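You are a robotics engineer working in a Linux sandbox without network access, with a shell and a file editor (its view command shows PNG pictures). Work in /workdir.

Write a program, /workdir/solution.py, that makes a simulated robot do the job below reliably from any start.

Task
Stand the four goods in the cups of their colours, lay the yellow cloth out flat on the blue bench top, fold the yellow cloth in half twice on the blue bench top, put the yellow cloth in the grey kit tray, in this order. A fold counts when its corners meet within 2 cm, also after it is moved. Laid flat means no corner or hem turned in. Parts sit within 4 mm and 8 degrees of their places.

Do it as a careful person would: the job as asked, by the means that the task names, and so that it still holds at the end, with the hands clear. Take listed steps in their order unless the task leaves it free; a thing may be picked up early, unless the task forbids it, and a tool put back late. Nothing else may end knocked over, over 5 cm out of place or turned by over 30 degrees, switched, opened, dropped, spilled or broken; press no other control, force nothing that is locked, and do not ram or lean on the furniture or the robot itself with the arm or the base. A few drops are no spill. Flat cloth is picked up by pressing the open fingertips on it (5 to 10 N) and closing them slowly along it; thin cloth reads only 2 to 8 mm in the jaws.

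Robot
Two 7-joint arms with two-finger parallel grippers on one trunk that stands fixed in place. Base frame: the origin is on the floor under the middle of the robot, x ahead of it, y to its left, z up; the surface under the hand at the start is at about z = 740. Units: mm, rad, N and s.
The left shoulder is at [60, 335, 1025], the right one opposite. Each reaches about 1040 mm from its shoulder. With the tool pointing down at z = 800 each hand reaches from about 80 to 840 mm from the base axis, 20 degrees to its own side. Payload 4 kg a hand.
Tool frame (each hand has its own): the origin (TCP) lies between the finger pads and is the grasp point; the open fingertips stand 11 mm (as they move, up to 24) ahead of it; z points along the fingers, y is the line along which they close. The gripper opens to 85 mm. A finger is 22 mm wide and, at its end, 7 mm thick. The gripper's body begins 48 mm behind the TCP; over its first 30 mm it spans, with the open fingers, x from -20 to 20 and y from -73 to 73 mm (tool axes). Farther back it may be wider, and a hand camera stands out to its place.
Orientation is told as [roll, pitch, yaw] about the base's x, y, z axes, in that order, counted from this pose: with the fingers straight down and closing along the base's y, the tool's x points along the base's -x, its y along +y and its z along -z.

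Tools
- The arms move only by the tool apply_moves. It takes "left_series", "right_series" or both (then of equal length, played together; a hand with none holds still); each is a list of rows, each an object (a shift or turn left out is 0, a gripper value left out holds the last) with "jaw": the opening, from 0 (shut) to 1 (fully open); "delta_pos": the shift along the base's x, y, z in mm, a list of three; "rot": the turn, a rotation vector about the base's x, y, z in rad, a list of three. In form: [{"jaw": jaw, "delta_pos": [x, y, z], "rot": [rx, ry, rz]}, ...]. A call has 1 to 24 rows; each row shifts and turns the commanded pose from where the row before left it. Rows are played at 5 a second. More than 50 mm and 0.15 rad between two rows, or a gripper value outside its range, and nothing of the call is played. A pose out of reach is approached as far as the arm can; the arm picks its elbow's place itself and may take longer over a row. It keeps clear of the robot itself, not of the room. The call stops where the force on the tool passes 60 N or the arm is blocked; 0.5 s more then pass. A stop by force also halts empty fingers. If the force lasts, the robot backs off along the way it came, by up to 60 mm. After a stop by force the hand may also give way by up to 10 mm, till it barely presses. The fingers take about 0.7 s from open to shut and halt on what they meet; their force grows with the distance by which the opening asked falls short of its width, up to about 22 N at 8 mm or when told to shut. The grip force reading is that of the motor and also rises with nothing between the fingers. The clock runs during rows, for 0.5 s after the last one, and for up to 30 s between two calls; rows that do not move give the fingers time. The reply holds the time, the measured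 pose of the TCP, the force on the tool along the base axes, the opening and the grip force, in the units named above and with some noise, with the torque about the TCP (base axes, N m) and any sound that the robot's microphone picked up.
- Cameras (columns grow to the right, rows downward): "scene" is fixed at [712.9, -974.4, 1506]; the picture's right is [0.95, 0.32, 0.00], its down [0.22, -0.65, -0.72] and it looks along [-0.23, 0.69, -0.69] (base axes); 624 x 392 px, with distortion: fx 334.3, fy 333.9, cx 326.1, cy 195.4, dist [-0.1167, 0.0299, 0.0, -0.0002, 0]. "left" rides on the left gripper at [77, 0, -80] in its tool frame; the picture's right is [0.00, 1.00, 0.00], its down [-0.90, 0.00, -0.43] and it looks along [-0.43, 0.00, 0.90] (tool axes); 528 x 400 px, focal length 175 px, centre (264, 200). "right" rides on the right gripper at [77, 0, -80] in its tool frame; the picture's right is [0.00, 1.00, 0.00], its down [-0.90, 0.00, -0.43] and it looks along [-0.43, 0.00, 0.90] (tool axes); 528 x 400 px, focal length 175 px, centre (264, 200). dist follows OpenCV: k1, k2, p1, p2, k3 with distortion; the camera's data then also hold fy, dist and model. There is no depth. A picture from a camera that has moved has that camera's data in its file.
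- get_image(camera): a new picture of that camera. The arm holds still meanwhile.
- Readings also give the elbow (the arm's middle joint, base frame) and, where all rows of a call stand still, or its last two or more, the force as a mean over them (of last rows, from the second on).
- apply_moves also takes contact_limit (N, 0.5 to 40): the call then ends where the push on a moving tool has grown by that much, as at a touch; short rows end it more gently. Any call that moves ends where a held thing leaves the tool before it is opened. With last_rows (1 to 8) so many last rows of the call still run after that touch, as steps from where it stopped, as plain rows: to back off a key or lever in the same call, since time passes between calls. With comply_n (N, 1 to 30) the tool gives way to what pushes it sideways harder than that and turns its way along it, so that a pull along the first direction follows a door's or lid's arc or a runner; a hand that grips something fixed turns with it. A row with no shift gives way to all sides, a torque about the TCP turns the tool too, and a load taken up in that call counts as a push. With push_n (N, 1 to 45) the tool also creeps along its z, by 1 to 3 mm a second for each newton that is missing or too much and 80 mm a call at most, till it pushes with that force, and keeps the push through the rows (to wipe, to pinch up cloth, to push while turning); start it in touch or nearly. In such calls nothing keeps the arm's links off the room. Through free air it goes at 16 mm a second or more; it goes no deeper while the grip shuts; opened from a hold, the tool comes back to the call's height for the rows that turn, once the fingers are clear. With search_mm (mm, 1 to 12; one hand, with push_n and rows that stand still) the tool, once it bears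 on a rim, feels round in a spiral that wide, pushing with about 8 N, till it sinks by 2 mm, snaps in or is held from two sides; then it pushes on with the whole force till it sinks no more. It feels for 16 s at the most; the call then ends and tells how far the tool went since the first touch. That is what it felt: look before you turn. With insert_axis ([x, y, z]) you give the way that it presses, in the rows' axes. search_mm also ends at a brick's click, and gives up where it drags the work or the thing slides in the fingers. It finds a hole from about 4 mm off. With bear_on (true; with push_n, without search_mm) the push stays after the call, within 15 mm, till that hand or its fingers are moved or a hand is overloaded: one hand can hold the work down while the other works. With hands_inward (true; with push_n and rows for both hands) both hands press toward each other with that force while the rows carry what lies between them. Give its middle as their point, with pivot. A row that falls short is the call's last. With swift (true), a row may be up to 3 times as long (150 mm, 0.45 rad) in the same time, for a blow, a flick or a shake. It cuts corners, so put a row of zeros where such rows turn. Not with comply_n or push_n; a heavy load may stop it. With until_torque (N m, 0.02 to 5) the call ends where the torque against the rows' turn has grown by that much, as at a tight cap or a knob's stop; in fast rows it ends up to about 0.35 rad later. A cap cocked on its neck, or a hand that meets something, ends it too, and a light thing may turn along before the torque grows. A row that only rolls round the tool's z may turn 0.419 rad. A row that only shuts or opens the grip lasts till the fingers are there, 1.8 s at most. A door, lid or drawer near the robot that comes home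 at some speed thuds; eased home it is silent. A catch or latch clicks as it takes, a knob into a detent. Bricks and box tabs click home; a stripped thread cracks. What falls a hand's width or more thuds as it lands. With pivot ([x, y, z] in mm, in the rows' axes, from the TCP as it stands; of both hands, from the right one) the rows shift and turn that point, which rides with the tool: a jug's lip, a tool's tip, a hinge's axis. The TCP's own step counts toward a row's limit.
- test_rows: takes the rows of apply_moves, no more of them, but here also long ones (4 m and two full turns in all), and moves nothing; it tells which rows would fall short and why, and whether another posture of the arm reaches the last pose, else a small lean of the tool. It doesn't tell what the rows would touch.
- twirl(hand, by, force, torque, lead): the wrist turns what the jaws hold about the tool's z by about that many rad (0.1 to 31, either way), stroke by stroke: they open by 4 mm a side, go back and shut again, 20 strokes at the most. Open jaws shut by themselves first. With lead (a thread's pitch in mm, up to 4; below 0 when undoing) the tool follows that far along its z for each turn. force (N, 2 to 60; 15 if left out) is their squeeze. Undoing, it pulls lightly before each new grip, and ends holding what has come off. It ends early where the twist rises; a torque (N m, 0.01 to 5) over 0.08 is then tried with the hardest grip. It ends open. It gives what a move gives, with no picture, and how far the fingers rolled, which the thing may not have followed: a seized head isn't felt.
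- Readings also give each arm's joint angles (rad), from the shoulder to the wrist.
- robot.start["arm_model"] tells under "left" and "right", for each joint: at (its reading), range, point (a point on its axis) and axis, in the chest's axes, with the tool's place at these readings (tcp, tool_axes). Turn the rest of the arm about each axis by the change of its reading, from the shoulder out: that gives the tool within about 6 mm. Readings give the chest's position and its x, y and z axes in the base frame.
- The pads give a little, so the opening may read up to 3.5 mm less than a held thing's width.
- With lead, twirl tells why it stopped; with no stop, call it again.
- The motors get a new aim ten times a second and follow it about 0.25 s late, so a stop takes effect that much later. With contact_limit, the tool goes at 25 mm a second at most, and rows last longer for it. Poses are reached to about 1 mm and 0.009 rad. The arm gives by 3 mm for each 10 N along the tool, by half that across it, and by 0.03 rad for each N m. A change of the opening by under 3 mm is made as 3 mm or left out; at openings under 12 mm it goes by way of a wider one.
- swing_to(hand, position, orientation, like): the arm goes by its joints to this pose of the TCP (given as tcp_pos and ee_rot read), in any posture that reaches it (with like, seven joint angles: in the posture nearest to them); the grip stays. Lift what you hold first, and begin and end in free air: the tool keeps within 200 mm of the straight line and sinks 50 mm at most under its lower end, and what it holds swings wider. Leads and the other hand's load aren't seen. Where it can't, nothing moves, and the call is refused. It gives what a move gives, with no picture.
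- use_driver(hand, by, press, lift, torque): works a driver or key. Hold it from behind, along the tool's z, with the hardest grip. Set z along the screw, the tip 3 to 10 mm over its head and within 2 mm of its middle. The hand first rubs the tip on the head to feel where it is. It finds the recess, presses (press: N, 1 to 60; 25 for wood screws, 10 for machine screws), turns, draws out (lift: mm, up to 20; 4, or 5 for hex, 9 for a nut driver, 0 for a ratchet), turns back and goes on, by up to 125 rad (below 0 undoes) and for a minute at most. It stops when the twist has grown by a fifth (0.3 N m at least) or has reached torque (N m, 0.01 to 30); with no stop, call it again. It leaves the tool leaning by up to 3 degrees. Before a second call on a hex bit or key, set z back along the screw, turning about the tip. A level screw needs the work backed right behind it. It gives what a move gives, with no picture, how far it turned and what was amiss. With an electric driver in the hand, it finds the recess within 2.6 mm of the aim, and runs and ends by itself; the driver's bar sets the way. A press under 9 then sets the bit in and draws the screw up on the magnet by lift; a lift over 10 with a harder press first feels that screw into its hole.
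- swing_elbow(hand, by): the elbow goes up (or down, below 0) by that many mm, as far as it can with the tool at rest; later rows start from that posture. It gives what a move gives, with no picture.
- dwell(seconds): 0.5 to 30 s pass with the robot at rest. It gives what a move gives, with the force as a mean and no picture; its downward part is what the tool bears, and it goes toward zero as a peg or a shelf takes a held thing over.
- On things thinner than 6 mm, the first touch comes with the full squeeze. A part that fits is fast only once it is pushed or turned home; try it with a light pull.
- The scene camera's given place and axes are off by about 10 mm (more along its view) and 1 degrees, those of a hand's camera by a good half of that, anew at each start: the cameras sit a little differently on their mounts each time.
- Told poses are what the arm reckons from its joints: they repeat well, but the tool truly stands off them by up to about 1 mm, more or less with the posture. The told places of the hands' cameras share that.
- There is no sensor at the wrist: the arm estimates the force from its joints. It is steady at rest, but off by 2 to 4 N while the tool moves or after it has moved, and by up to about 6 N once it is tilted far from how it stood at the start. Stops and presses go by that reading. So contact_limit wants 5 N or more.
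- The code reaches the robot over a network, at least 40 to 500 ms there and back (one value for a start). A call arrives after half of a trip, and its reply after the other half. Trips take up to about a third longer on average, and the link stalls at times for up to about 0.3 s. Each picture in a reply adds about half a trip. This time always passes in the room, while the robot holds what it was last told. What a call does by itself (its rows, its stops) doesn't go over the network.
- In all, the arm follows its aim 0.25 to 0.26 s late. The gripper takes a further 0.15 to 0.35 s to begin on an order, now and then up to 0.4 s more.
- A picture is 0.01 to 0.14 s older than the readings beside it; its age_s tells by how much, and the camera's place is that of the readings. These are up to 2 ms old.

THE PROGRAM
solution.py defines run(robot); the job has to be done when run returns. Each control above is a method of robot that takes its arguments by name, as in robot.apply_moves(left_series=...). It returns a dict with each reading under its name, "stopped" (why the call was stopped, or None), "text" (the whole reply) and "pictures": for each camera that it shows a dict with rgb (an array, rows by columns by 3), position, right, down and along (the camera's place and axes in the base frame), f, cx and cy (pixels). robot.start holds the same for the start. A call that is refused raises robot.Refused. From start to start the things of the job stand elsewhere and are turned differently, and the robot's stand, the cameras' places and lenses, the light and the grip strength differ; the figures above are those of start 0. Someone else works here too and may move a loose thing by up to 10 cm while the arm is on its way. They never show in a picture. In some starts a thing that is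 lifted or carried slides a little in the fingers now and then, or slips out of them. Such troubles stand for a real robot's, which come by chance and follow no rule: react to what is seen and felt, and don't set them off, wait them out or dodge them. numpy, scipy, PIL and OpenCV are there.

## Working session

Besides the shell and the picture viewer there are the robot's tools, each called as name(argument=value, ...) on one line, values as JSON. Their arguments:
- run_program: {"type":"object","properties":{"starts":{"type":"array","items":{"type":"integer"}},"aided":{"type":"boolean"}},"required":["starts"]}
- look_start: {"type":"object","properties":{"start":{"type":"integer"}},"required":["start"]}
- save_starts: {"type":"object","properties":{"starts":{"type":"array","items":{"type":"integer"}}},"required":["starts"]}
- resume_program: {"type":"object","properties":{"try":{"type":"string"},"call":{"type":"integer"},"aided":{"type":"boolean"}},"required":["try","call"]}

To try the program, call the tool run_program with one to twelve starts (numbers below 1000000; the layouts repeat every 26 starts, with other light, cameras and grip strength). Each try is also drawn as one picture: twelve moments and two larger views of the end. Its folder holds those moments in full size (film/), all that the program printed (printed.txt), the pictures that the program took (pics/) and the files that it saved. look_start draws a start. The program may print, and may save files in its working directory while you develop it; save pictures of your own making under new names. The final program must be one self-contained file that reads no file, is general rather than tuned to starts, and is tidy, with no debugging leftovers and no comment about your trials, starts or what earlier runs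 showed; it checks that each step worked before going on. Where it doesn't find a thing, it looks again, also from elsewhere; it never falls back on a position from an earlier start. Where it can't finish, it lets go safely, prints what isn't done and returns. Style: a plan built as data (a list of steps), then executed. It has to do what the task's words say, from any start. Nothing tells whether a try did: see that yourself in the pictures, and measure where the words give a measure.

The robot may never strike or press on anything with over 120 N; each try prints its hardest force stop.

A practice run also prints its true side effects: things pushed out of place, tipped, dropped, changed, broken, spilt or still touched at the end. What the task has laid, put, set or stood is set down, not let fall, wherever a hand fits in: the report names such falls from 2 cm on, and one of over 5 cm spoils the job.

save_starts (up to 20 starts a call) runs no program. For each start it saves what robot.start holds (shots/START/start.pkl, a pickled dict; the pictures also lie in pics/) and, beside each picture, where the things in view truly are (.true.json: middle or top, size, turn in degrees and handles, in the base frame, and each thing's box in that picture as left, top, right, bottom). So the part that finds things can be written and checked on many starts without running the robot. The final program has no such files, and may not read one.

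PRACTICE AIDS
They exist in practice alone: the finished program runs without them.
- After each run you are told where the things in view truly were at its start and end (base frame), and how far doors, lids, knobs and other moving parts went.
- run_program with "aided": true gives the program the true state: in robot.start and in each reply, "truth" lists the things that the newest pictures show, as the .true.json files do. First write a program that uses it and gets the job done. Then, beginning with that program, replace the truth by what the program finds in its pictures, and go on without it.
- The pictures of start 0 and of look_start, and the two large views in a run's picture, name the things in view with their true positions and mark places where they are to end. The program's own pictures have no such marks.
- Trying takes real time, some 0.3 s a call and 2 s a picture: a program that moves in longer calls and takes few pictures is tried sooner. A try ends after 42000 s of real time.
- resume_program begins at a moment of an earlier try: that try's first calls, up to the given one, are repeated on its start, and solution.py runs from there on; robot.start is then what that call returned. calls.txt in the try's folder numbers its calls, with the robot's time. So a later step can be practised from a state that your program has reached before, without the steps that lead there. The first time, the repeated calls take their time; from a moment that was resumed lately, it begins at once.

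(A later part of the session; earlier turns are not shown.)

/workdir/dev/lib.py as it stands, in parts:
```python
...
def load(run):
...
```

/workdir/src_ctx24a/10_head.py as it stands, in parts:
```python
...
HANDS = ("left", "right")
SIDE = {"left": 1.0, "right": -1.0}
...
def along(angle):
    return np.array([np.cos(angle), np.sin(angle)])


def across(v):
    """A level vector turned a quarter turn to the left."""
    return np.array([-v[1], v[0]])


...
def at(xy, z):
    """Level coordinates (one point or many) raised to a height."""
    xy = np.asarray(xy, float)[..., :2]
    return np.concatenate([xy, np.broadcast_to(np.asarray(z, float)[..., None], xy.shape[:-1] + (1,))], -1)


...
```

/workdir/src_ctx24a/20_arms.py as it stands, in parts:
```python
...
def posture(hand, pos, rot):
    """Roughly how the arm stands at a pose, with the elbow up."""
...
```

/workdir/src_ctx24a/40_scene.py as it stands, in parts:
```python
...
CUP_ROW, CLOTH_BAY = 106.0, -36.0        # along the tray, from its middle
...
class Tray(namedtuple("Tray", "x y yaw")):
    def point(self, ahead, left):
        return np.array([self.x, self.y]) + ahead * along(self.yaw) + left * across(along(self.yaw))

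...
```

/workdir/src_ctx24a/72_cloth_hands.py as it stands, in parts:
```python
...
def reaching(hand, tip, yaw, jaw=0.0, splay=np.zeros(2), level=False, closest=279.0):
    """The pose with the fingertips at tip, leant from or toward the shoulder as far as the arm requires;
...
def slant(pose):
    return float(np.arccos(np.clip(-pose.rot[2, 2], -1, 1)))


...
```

```bash
cd /workdir && cat src/20_arms.py; cat dev/mock2.py
```

```text
# ---------------------------------------------------------------- arms

FINGERS_DOWN = np.diag([-1.0, 1.0, -1.0])
JAW_MAX = 85.0
UPPER_ARM, FOREARM, WRIST_TO_TCP = 421.0, 314.0, 309.5
SHOULDER = {hand: np.array([60.0, 335.0 * SIDE[hand], 1025.0]) for hand in HANDS}

Pose = namedtuple("Pose", "pos rot jaw", defaults=(None, None, None))
Posture = namedtuple("Posture", "elbow wrist span bend roll")


def fingertip(opening):
    """How far the fingertips stand ahead of the TCP; they swing forward as they shut."""
    return np.sqrt(57.5 ** 2 - (opening / 2 - 5.5) ** 2) - 33.0


def tool(yaw, pitch=0.0, lean=(0.0, 0.0)):
    """Tool axes: pitched about the closing line, turned by yaw, then leant so that the fingers
    point toward the level vector lean, by its length."""
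    return turn([lean[1], -lean[0], 0.0]) @ turn(UP * yaw) @ turn([0.0, pitch, 0.0]) @ FINGERS_DOWN


def yaw_of(rot):
    return heading(rot[:, 1]) - np.pi / 2


def posture(hand, pos, rot):
    """Roughly how the arm stands at a pose, with the elbow up."""
    wrist = pos - WRIST_TO_TCP * rot[:, 2] - SHOULDER[hand]
    span = min(norm(wrist), UPPER_ARM + FOREARM - 1.0)
    out = unit(wrist)
    ahead = (span ** 2 + UPPER_ARM ** 2 - FOREARM ** 2) / (2 * span)
    elbow = ahead * out + np.sqrt(max(UPPER_ARM ** 2 - ahead ** 2, 0.0)) * unit(UP - out * out[2])
    forearm = unit(span * out - elbow)
    hinge = unit(np.cross(forearm, rot[:, 2]))
    roll = np.arctan2(-SIDE[hand] * hinge @ rot[:, 0], -hinge @ rot[:, 1])
    bend = np.arccos(np.clip(forearm @ rot[:, 2], -1, 1))
    return Posture(SHOULDER[hand] + elbow, SHOULDER[hand] + wrist, norm(wrist), float(bend), float(roll))


def ease(hand, pos, rot):
    """How far a pose lies inside the arm's comfortable range, in mm (below 0: outside it)."""
    _, _, span, bend, roll = posture(hand, pos, rot)
    return min(722.0 - span, span - 275.0, 200 * (1.92 - bend), 200 * (bend - 0.3), 200 * (2.95 - abs(roll)))


def roll_room(hand, poses):
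    """Like ease, for the wrist's roll on the way through several poses."""
    return 200 * (2.95 - np.abs(np.unwrap([posture(hand, pose.pos, pose.rot).roll for pose in poses])).max())


def arm_gap(poses):
    """Roughly the least distance between the two arms."""
    balls = []
    for hand, pose in poses.items():
        elbow, wrist = posture(hand, pose.pos, pose.rot)[:2]
        middles = np.r_[np.linspace(pose.pos - 60 * pose.rot[:, 2], wrist, 7), np.linspace(wrist, elbow, 8),
                        pose.pos + np.array([[75.0, 0, -87], [62, 0, -150]]) @ pose.rot.T]
        balls.append((middles, np.r_[60, 60, 60, 62, 66, 70, 70, [60] * 8, 36, 45]))
    (a, radii_a), (b, radii_b) = balls
    return float((np.linalg.norm(a[:, None] - b, axis=2) - radii_a[:, None] - radii_b).min())


def drawn_in(hand, pose):
    """The pose moved level toward the shoulder as far as the arm's length requires."""
    wrist = pose.pos - WRIST_TO_TCP * pose.rot[:, 2] - SHOULDER[hand]
    excess = norm(wrist[:2]) - np.sqrt(max(728.0 ** 2 - wrist[2] ** 2, 0.0))
    return pose._replace(pos=pose.pos - max(excess, 0.0) * unit(at(wrist, 0.0)))


class Chain:
    """One arm's joints. It follows a path with the least joint motion, so its elbow wanders."""

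    def __init__(self, model, chest):
        self.at, self.ranges, self.points, self.axes, self.tcp = (np.array(model[key], float)
                                                                  for key in ("at", "range", "point", "axis", "tcp"))
        self.chest = np.array(chest, float)

    def frames(self, joints):
        """A point on each joint's axis, these axes, and the TCP."""
        rot, shift, points, axes = np.eye(3), self.chest, [], []
        for point, axis, own in zip(self.points, self.axes, turn(self.axes * (joints - self.at)[:, None])):
            points.append(rot @ point + shift)
            axes.append(rot @ axis)
            rot = rot @ own
            shift = points[-1] - rot @ point
        return np.array(points), np.array(axes), rot @ self.tcp + shift

    def after(self, joints, row):
        """The joints after a row."""
        for _ in range(3):
            points, axes, tcp = self.frames(joints)
            jacobian = np.c_[np.cross(axes, tcp - points) / 1000, axes]
            twist = np.r_[np.divide(row["delta_pos"], 1000), row["rot"]] / 3
            joints = joints + jacobian @ np.linalg.solve(jacobian.T @ jacobian + 1e-5 * np.eye(6), twist)
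        return joints

    def strays(self, joints, wall):
        """Whether the elbow should be brought back to its highest place: near the side wall, a joint's end or a straight wrist,
        or when it has swung far, the hand is in free air and the upper arm would not then stand upright."""
        points, _, tcp = self.frames(joints)
        elbow, out = points[3] - points[1], unit(points[5] - points[1])
        aside = elbow - (elbow @ out) * out
        top = unit(UP - out * out[2])
        highest, swivel = elbow - aside + norm(aside) * top, np.arccos(np.clip(unit(aside) @ top, -1, 1))
        if points[3][1] > wall - 85 and elbow[1] > highest[1] + 20:
            return True
        if (np.abs(self.ranges - joints[:, None]).min() < 0.1 or joints[5] < 0.35) and swivel > 0.15:
            return True
        return swivel > 0.35 and norm(aside) > 90 and tcp[2] > BENCH_Z + 85 and highest[:2] @ unit(out[:2]) > 110


class Arms:
    """Moves the hands along straight legs between absolute poses and keeps the latest readings."""

    def __init__(self, robot):
        self.robot = robot
        self.state = robot.start
        self.chains = {hand: Chain(self.state["arm_model"][hand], self.state["chest position"]) for hand in HANDS}
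        self.side_wall, self.cramped = np.inf, set()

    def pos(self, hand):
        return np.array(self.state[hand + "_tcp_pos"], float)

    def rot(self, hand):
        return Rotation.from_euler("xyz", self.state[hand + "_ee_rot"]).as_matrix() @ FINGERS_DOWN

    def opening(self, hand):
        return float(self.state[hand + "_gripper_width"])

    def tip(self, hand):
        return self.pos(hand) + self.rot(hand)[:, 2] * fingertip(self.opening(hand))

    def force(self, hand):
        return np.array(self.state.get(hand + "_mean force", self.state[hand + "_contact_force"]), float)

    def call(self, control, **arguments):
        try:
            self.state = getattr(self.robot, control)(**arguments)
        except self.robot.Refused as refusal:
            raise Trouble(f"{control} was refused: {refusal}") from refusal
        return self.state

    @staticmethod
    def _turns(hand, start, goal, joint):
        """Split a change of orientation into a roll about the tool's axis, taken the way round that
        the last joint allows from its present angle, and a tilt."""
        tilt = np.cross(start.rot[:, 2], goal.rot[:, 2])
        tilt = unit(tilt) * np.arctan2(norm(tilt), start.rot[:, 2] @ goal.rot[:, 2])
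        rest = start.rot.T @ turn(-tilt) @ goal.rot
        roll = np.arctan2(rest[1, 0], rest[0, 0])
        if abs(roll) > 0.7:
            change = posture(hand, goal.pos, goal.rot).roll - joint
            roll += 2 * np.pi * np.round((SIDE[hand] * change - roll) / (2 * np.pi))
        return roll, tilt

    def trace(self, legs):
        """The poses, row by row, of legs given as dicts: hand -> Pose, 'step' (mm a row), 'rows' (at least)."""
        hands = [hand for hand in HANDS if any(hand in leg for leg in legs)]
        path = {hand: [Pose(self.pos(hand), self.rot(hand))] for hand in hands}
        joints = {hand: self.state[hand + "_joint angles"][6] for hand in hands}
        for leg in legs:
            count, changes = leg.get("rows", 1), {}
            for hand in hands:
                start, goal = path[hand][-1], leg.get(hand, Pose())
                goal = Pose(start.pos if goal.pos is None else np.asarray(goal.pos, float),
                            start.rot if goal.rot is None else goal.rot, goal.jaw)
                roll, tilt = self._turns(hand, start, goal, joints[hand])
                changes[hand] = start, goal, roll, tilt
                count = max(count, int(np.ceil(norm(goal.pos - start.pos) / leg.get("step", 48.0))),
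                            int(np.ceil(np.hypot(roll, norm(tilt)) / 0.145)))
            for count in itertools.count(count):
                rows = {hand: [drawn_in(hand, Pose(start.pos + share * (goal.pos - start.pos),
                                                   turn(share * tilt) @ start.rot @ turn(UP * share * roll), goal.jaw))
                               for share in np.arange(1, count + 1) / count]
                        for hand, (start, goal, roll, tilt) in changes.items()}
                if all(norm(a.pos - b.pos) < 49.5 for h in hands for a, b in zip(path[h][-1:] + rows[h], rows[h])):
                    break
            for hand in hands:
                path[hand] += rows[hand]
                joints[hand] = np.unwrap([joints[hand]] + [posture(hand, pose.pos, pose.rot).roll for pose in rows[hand]])[-1]
        return path

    def _steady_rows(self, hand, rows, least):
        """How many of the rows, and at least so many, can be played before the elbow strays."""
        joints = np.array(self.state[hand + "_joint angles"], float)
        for count, row in enumerate(rows):
            if count >= least and self.chains[hand].strays(joints, self.side_wall):
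                return count
            joints = self.chains[hand].after(joints, row)
        return len(rows)

    def move(self, *legs, **options):
        """Play the legs, and raise the elbows on the way where they stray. Returns why the robot stopped
        or fell short, or None."""
        series = {}
        for hand, poses in self.trace(legs).items():
            rows = series[hand] = []
            for before, after in zip(poses, poses[1:]):
                rows.append({"delta_pos": (after.pos - before.pos).tolist(),
                             "rot": Rotation.from_matrix(after.rot @ before.rot.T).as_rotvec().tolist()})
                if after.jaw is not None:
                    rows[-1]["jaw"] = float(np.clip(after.jaw / JAW_MAX, 0.0, 1.0))
        least = dict.fromkeys(series, 24 if options else 1)
        while total := len(next(iter(series.values()))):
            size = int(np.ceil(total / np.ceil(total / 24)))
            steady = {hand: self._steady_rows(hand, rows[:size], least[hand]) for hand, rows in series.items()}
            count = min(steady.values())
            reply = self.call("apply_moves", **{hand + "_series": rows[:count] for hand, rows in series.items()}, **options)
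            short = [key for key in reply if "out of reach" in key]
            self.cramped |= {hand for hand in series if any(hand in key for key in short) or reply[hand + "_joint angles"][5] < 0
                             or "blocked" in (reply["stopped"] or "")}
            if reply["stopped"] or short:
                return reply["stopped"] or short[0]
            for hand in series:
                if steady[hand] < min(size, count + 3):
                    if self.call("swing_elbow", hand=hand, by=200.0)["stopped"]:
                        return self.state["stopped"]
                    least[hand] = 2 if norm(np.subtract(self.state[hand + "_elbow"], reply[hand + "_elbow"])) > 10 else 8
                series[hand] = series[hand][count:]
        return None
# kinematic dry run of the cloth stage with scripted outlines: catches code errors, reports reach and arm gaps
import sys,os; os.chdir('/tmp'); src=open('/workdir/solution.py').read(); exec(compile(src,'solution.py','exec'))
def poly(P):
    P=np.array(P,float); return Outline(np.concatenate([np.linspace(a,b,60,endpoint=False) for a,b in zip(P,np.roll(P,-1,0))]))
def rect(c,d,l,w): return poly([c+d*a*l/2+across(d)*b*w/2 for a,b in ((-1,-1),(1,-1),(1,1),(-1,1))])
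import pickle; MODEL=pickle.load(open('/workdir/dev/ik.pkl','rb'))[0]
class R:
    class Refused(Exception): pass
    def __init__(s):
        s.c={h:Chain(MODEL[h],[0,0,1025]) for h in HANDS}; s.q={h:s.c[h].at.copy() for h in HANDS}; s.swings=0
        s.p={h:s.c[h].tcp+[0,0,1025] for h in HANDS}; s.r={h:np.array(MODEL[h]['tool_axes']).T for h in HANDS}; s.w={h:85.0 for h in HANDS}; s.start=s.read(); s.worst={}; s.rows=0
    def read(s):
        d={'stopped':None,'t':0,'arm_model':MODEL,'chest position':[0,0,1025]}
        for h in HANDS:
            d[h+'_tcp_pos']=s.p[h].tolist(); d[h+'_ee_rot']=Rotation.from_matrix(s.r[h]@FINGERS_DOWN).as_euler('xyz'); d[h+'_gripper_width']=max(s.w[h],4)
            d[h+'_joint angles']=s.q[h].tolist(); d[h+'_contact_force']=[0,0,0]; d[h+'_elbow']=s.c[h].frames(s.q[h])[0][3]
        return d
    def settle(s,h):
        c=s.c[h]; Q=np.eye(3)
        for own in turn(c.axes*(s.q[h]-c.at)[:,None]): Q=Q@own
        Q=Q@np.array(MODEL[h]['tool_axes']).T; s.q[h]=c.after(s.q[h],dict(delta_pos=s.p[h]-c.frames(s.q[h])[2],rot=Rotation.from_matrix(s.r[h]@Q.T).as_rotvec()))
    def swing_elbow(s,hand,by):
        c=s.c[hand]; s.swings+=1
        for _ in range(200):
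            P,A,t=c.frames(s.q[hand]); n=np.linalg.svd(np.c_[np.cross(A,t-P)/1000,A].T)[2][-1]*0.03
            z=[c.frames(s.q[hand]+k*n)[0][3][2] for k in (0,1,-1)]; k=np.argmax(z)
            if k==0: break
            s.q[hand]=s.q[hand]+n*(0,1,-1)[k]
        s.settle(hand); return s.read()
    def swing_to(s,hand,**k):
        print(' SWING',hand,end=''); s.q[hand]=s.c[hand].at.copy(); s.p[hand]=s.c[hand].tcp+[0,0,1025]; s.r[hand]=np.array(MODEL[hand]['tool_axes']).T; return s.read()
    def apply_moves(s,**k):
        n=len(k.get('left_series') or k['right_series']); assert n<=24
        for i in range(n):
            s.rows+=1
            for h in HANDS:
                if h+'_series' in k:
                    row=k[h+'_series'][i]; assert norm(row['delta_pos'])<=50 and norm(row['rot'])<=0.15
                    s.p[h]=s.p[h]+row['delta_pos']; s.r[h]=turn(row['rot'])@s.r[h]; s.w[h]=row.get('jaw',s.w[h]/85)*85
                    s.q[h]=s.c[h].after(s.q[h],row); s.settle(h)
                a=posture(h,s.p[h],s.r[h]); q=s.q[h]; lim=np.minimum(q-s.c[h].ranges[:,0],s.c[h].ranges[:,1]-q)
                for key,v in (('span',735-a.span),('j%d'%(lim.argmin()+1),100*lim.min()+8),('q2',100*q[1]+12),('q6',100*q[5]-10),('wall',job.bench.left-s.c[h].frames(q)[0][3][1]-55),('low',hand_corners(Pose(s.p[h],s.r[h],s.w[h]))[:,2].min()-740)): s.worst[h[0]+key]=min(s.worst.get(h[0]+key,999),v)
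            g=arm_gap({h:Pose(s.p[h],s.r[h]) for h in HANDS})
            if g<s.worst.get('gap',999): s.GP=(s.p['left'].round(),s.p['right'].round())
            s.worst['gap']=min(s.worst.get('gap',999),arm_gap({h:Pose(s.p[h],s.r[h]) for h in HANDS}))
        return s.read()

def report(label):
    W={k:round(float(v)) for k,v in rob.worst.items() if v<(-35 if k=='rlow' else -8 if k=='llow' else 0 if k[1:]=='span' else 8 if k=='gap' else 15)}
    if W: print(' ',label,W,rob.GP if rob.worst.get('gap',99)<8 else '',end='')
    rob.worst.clear(); rob.swings=0
def debug(*a): pass
def note(*a): pass
def debug_tell(job,label,*a):
    if label=="stowed": debug_look(job,"",label)
def debug_look(job,h,label):
    report(label)
    if os.environ.get('Q'): print(label,rob.q['left'][3:].round(2),rob.q['right'][3:].round(2))
C={}
_slide=plan_slide
def plan_slide(job,goals,angle):
    t=time.time(); g,path=_slide(job,goals,angle); C['c']=g-3*unit(g-C['c']); C['d']=along(heading(C['d'])+angle+0.02)
    if os.environ.get('Q'): print('slide',list(path[0]),g.round(),round(angle,2),max(slant(p) for q in path for p in q.values()),round(time.time()-t,2))
    return g,path
import time
_pa=press_along
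def press_along(job,path):
    _pa(job,path)
    if job.arms.pos('right')[2]<800 and 'right' not in path[0]: C['c']=C['c']+0.9*(path[-1]['left'].pos-path[0]['left'].pos)[:2]
def trace_cloth(view,level=0): return rect(C['c'],C['d'],157,C['l']),True
_leave=slip_out
def slip_out(job):
    _leave(job)
    if C['l']>200: a=-across(C['d']); C.update(c=C['c']+79*a,d=-a,l=157)
    else: C.update(c=job.tray.point(CLOTH_BAY,0),d=along(job.tray.yaw))
def debug(*a):
    if a[0]=='stow': print(' [%d %s %d]'%a[1:],end='')
_tc=take_crease
def take_crease(job,sheet):
    r=_tc(job,sheet); print(' y0 %d lean %.2f'%(sheet.near_open[1],slant(job.pose('left'))),end=''); return r
def find_tray(job): job.look_from('right',viewpoint('right',job.tray.point(53,0),1000,facing('right',job.tray.point(53,0),0.3),0.1))
Job.look=lambda s,h:None
for b,t in sorted(set(pickle.load(open('/workdir/dev/layouts.pkl','rb')))):
    rob=R(); job=Job.__new__(Job); job.robot=rob; job.arms=Arms(rob); job.bench=Bench(*b); job.arms.side_wall=b[3]
    job.goods={}; job.seated=set(GOODS); job.lost=set(); job.load=None; job.overhang=False; set_tray(job,Tray(*t))
    C.update(c=np.array([b[0]+95,max(t[1]+108+190,0) if t[2]==0 else 230.]),d=along(0.0),l=315); job.crease=C['d']; job.cloth_place=C['c']
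    print(int(b[0]),int(b[3]),end=''); look_at_cloth(job); rob.worst.clear(); rob.swings=0
    try: fold_again(job); report('F'); stow_cloth(job); job.shift(PARKED); report('S')
    except Trouble as e: print('TROUBLE',e,end='')
    print()
```

```bash
cd /workdir && cat > /tmp/k.py <<'E'
import sys; sys.path.insert(0,'/workdir/dev'); from lib import *
import pickle
M=pickle.load(open('/workdir/dev/ik.pkl','rb'))[0]; print(M['left']['range'])
for b,t in sorted(set(pickle.load(open('/workdir/dev/layouts.pkl','rb')))):
    tray=Tray(*t); c=tray.point(CLOTH_BAY,0); s='%d %d (%d %d %.2f) bay %d %d '%(b[0],b[3],*t,*c)
    for bearing in (0,):
        a=along(bearing)
        for ahead in (-235,0):
          for hand in HANDS:
            tip=at(c+(45+ahead)*a+SIDE[hand]*60*across(a),760 if not ahead else 900)
            p=reaching(hand,tip,bearing-SIDE[hand]*np.pi/2,0.0,-SIDE[hand]*0.07*across(a),closest=256)
            s+=' | %s sl %.2f roll %.2f'%(hand[0],slant(p),posture(hand,p.pos,p.rot).roll)
    print(s)
E
python3 /tmp/k.py
```

```text
[[-3.05433, 3.05433], [-2.19911, 2.19911], [-3.05433, 3.05433], [0.03491, 2.53073], [-3.05433, 3.05433], [-2.04204, 2.04204], [-3.05433, 3.05433]]
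216 544 (366 -108 -1.47) bay 362 -72  | l sl 0.07 roll -2.79 | r sl 0.07 roll -2.55 | l sl 0.07 roll -2.25 | r sl 0.07 roll -1.92
216 544 (415 -295 0.00) bay 379 -295  | l sl 0.07 roll -2.90 | r sl 0.11 roll -1.26 | l sl 0.07 roll -2.53 | r sl 0.07 roll -1.31
266 494 (465 -345 0.00) bay 429 -345  | l sl 0.07 roll -2.84 | r sl 0.07 roll -1.04 | l sl 0.14 roll -2.52 | r sl 0.07 roll -1.24
266 544 (465 -295 0.00) bay 429 -295  | l sl 0.07 roll -2.82 | r sl 0.07 roll -1.27 | l sl 0.07 roll -2.48 | r sl 0.07 roll -1.35
316 494 (515 -345 0.00) bay 479 -345  | l sl 0.07 roll -2.77 | r sl 0.07 roll -1.13 | l sl 0.22 roll -2.46 | r sl 0.07 roll -1.29
316 544 (515 -295 0.00) bay 479 -295  | l sl 0.07 roll -2.74 | r sl 0.07 roll -1.32 | l sl 0.10 roll -2.42 | r sl 0.07 roll -1.39
316 644 (515 -195 0.00) bay 479 -195  | l sl 0.07 roll -2.65 | r sl 0.07 roll -1.75 | l sl 0.07 roll -2.31 | r sl 0.07 roll -1.60
366 494 (565 -345 0.00) bay 529 -345  | l sl 0.07 roll -2.70 | r sl 0.07 roll -1.19 | l sl 0.30 roll -2.41 | r sl 0.07 roll -1.32
366 544 (565 -295 0.00) bay 529 -295  | l sl 0.07 roll -2.66 | r sl 0.07 roll -1.36 | l sl 0.18 roll -2.37 | r sl 0.07 roll -1.41
366 594 (565 -245 0.00) bay 529 -245  | l sl 0.07 roll -2.62 | r sl 0.07 roll -1.53 | l sl 0.10 roll -2.32 | r sl 0.07 roll -1.51
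416 494 (615 -345 0.00) bay 579 -345  | l sl 0.07 roll -2.64 | r sl 0.07 roll -1.24 | l sl 0.41 roll -2.35 | r sl 0.07 roll -1.35
416 544 (615 -295 0.00) bay 579 -295  | l sl 0.07 roll -2.59 | r sl 0.07 roll -1.38 | l sl 0.29 roll -2.31 | r sl 0.07 roll -1.44
416 644 (615 -195 0.00) bay 579 -195  | l sl 0.07 roll -2.49 | r sl 0.07 roll -1.68 | l sl 0.10 roll -2.23 | r sl 0.07 roll -1.61
```

```bash
cd /workdir && tail -32 exp/l1.py; cat dev/hook.py; cat dev/build.sh; cat dev/show.py; grep -n "^25[0-5] " runs/099_start152/dbg.txt | cut -c1-160; sed -n 250,256p runs/099_start152/calls.txt | cut -c1-100; for s in 152 166 153 145 147; do grep -E "^## folded" runs/099_start$s/dbg.txt | sed -n 2p | cut -c1-150; done
```

```text
VAR.update(V)
_EXTRA = dict(cloth_place=np.array([330.0, 0.0]), missed_folds=0, crease=np.array([1.0, 0.0]), load=None, upset=set(), overhang=False)
def low_look(job, xy, yaw, hand, distance=115, pitch=-0.7):
    rot = tool(yaw, pitch)
    cam = at(xy - distance * along(yaw), BENCH_Z)
    pose = Pose(cam - rot @ np.array([77.0, 0, -80]), rot, JAW_MAX)
    pose = pose._replace(pos=pose.pos + UP * (BENCH_Z + 22 - hand_corners(pose)[:, 2].min()))
    debug('low look', hand, ease(hand, pose.pos, pose.rot), clearance(job, [pose]))
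    if ease(hand, pose.pos, pose.rot) > -20 and clearance(job, [pose]) > 0:
        job.shift({**with_parked({hand: pose}), hand: pose._replace(pos=pose.pos + 110 * UP)}); job.go({hand: pose}, {}); job.look(hand)
        note('res low call', len(_LOG) - 1)
def experiment(job):
    mid = (job.arms.tip('left') + job.arms.tip('right'))[:2] / 2
    end = job.arms.tip('left')[:2]
    leave_crease(job, Lay([Stop(mid, 11, np.pi / 2)], along(0.0), True))
    if V.get('low'): low_look(job, end + [0, 12], V['low'], 'left', 100)
    if V['fold']: fold_again(job); stow_cloth(job)
PLAN[:] = [Step('exp', experiment, free_hands, 0, 1)]
# ======== dev only
import pickle as _pk, time as _tm, traceback as _tb
np.set_printoptions(precision=2, suppress=True, linewidth=220)
_f = open('dbg.txt', 'w'); _LOG = []
def _fmt(x):
    if isinstance(x, (float, np.floating)): return '%.2f' % x
    if isinstance(x, (Tray, Bench)): return str(np.array(x))
    return str(x)
def debug(*a): print('   ', *map(_fmt, a), file=_f, flush=True)
def note(*a): print('##', *map(_fmt, a), file=_f, flush=True)
class _Rec:
    def __init__(s, r): s._r = r; s.start = r.start; s.Refused = r.Refused; _LOG.append(('start', r.start, {}))
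    def __getattr__(s, n):
        def f(**k):
            t = _tm.time(); r = getattr(s._r, n)(**k); _LOG.append((n, r, k))
            o = {a: b for a, b in k.items() if 'series' not in a}
            if 'left_tcp_pos' in r:
                hs = [h for h in HANDS if h + '_series' in k or k.get('hand') == h]
                print(len(_LOG) - 1, 't%.1f' % r['t'], n if n != 'apply_moves' else 'mv%d' % len(k[hs[0] + '_series']), o or '',
                      *['%s%s w%.1f F%s e%d' % (h[0], np.round(r[h + '_tcp_pos']).astype(int).tolist(), r[h + '_gripper_width'], np.round(r[h + '_contact_force']).astype(int).tolist(), r[h + '_elbow'][1]) for h in hs],
                      r['stopped'] or '', *[f'{a}: {b}' for a, b in r.items() if 'reach' in a or 'sound' in a or 'heard' in a], file=_f, flush=True)
            else: print(len(_LOG) - 1, n, o, file=_f, flush=True)
            if r.get('t', 0) > globals().get('_LIMIT', 1e9): raise RuntimeError('dev time limit')
            return r
        return f
_run = run
_JOBS = []; _init0 = Job.__init__
def _init1(self, robot): _JOBS.append(self); _init0(self, robot)
Job.__init__ = _init1
def run(robot):
    t = _tm.time()
    try: _run(_Rec(robot))
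    except Exception: print(_tb.format_exc(), file=_f, flush=True); print('CRASH')
    finally:
        print('wall %.0f cpu %.0f' % (_tm.time() - t, _tm.process_time()), file=_f, flush=True)
        for _, r, _k in _LOG:
            for p in (r.get('pictures') or {}).values():
                if 'rgb' in p: p['jpg'] = cv2.imencode('.jpg', p.pop('rgb')[..., ::-1], [cv2.IMWRITE_JPEG_QUALITY, 96, cv2.IMWRITE_JPEG_SAMPLING_FACTOR, cv2.IMWRITE_JPEG_SAMPLING_FACTOR_444])[1].tobytes()
        _pk.dump(_LOG, open('log.pkl', 'wb'))
        j = _JOBS[0]
        _pk.dump(dict(cams={h: vars(c) for h, c in j.cameras.items()}, bench=tuple(j.bench), tray=tuple(j.tray)), open('job.pkl', 'wb'))
#!/bin/bash
# usage: build.sh [extra files inserted before the hook]
cd /workdir; (for f in src/*.py "$@" dev/hook.py; do cat $f; echo; echo; done) > solution.py; python3 -m py_compile solution.py
# usage: show.py run cols scale i1 i2 ...  (call numbers of get_image)
import sys; sys.path.insert(0,'/workdir/dev'); from lib import *
ims=[]
cols,sc=int(sys.argv[1]),float(sys.argv[2])
for a in sys.argv[3:]:
    if '_' in a: L,cams,V=load(a); run=a; continue
    for v in V:
        if v.i==int(a):
            im=bgr(v); cv2.putText(im,f'{run} #{v.i} {v.hand}',(4,14),0,0.5,(255,255,255),1); ims.append(im)
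tile(ims,cols,sc=sc)
356:250 t433.7 mv7  r[471, -329, 903] w16.3 F[1, 0, -1] e-443 
357:251 t437.9 mv17  l[601, 106, 996] w85.1 F[1, 0, 0] e250 r[464, -391, 928] w85.1 F[1, 1, 0] e-396 
358:252 t442.5 mv16  l[538, 72, 1080] w85.1 F[0, 0, 1] e221 r[458, -450, 951] w85.1 F[0, 1, 1] e-402 
359:253 get_image {'camera': 'left'}
365:254 t445.0 mv6  l[576, 68, 907] w76.5 F[0, 0, 1] e210 r[460, -450, 949] w85.1 F[-1, 0, 1] e-404 
366:255 t446.8 mv6  l[576, 69, 762] w76.5 F[-1, 1, 2] e189 
250 433.7 s apply_moves
251 437.9 s apply_moves
252 442.5 s apply_moves
253 442.6 s get_image
254 445.0 s apply_moves
255 446.8 s apply_moves
256 449.1 s apply_moves
## folded call 253 [[620, -32, 741], [608, -31, 749], [621, -32, 751], [614, -29, 741]] [14, 13, 13, 7, 10, 10] open 0.26 top 761.00 err 14/13
## folded call 244 [[471, 123, 742], [466, 125, 742], [473, 123, 741], [478, 126, 749]] [5, 7, 10, 10, 2, 14] open 0.25 top 762.00 err 14/12
## folded call 385 [[468, 89, 742], [469, 86, 742], [472, 84, 750], [475, 88, 751]] [3, 9, 5, 11, 10, 11] open 0.26 top 758.00 err 11/7
## folded call 386 [[567, -2, 748], [576, -3, 748], [574, -2, 741], [580, 5, 750]] [9, 7, 13, 15, 10, 9] open 0.26 top 762.00 err 15/15
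## folded call 396 [[560, 8, 748], [553, 7, 745], [567, 4, 747], [568, 7, 745]] [8, 14, 4, 9, 8, 15] open 0.26 top 768.00 err 15/15
```

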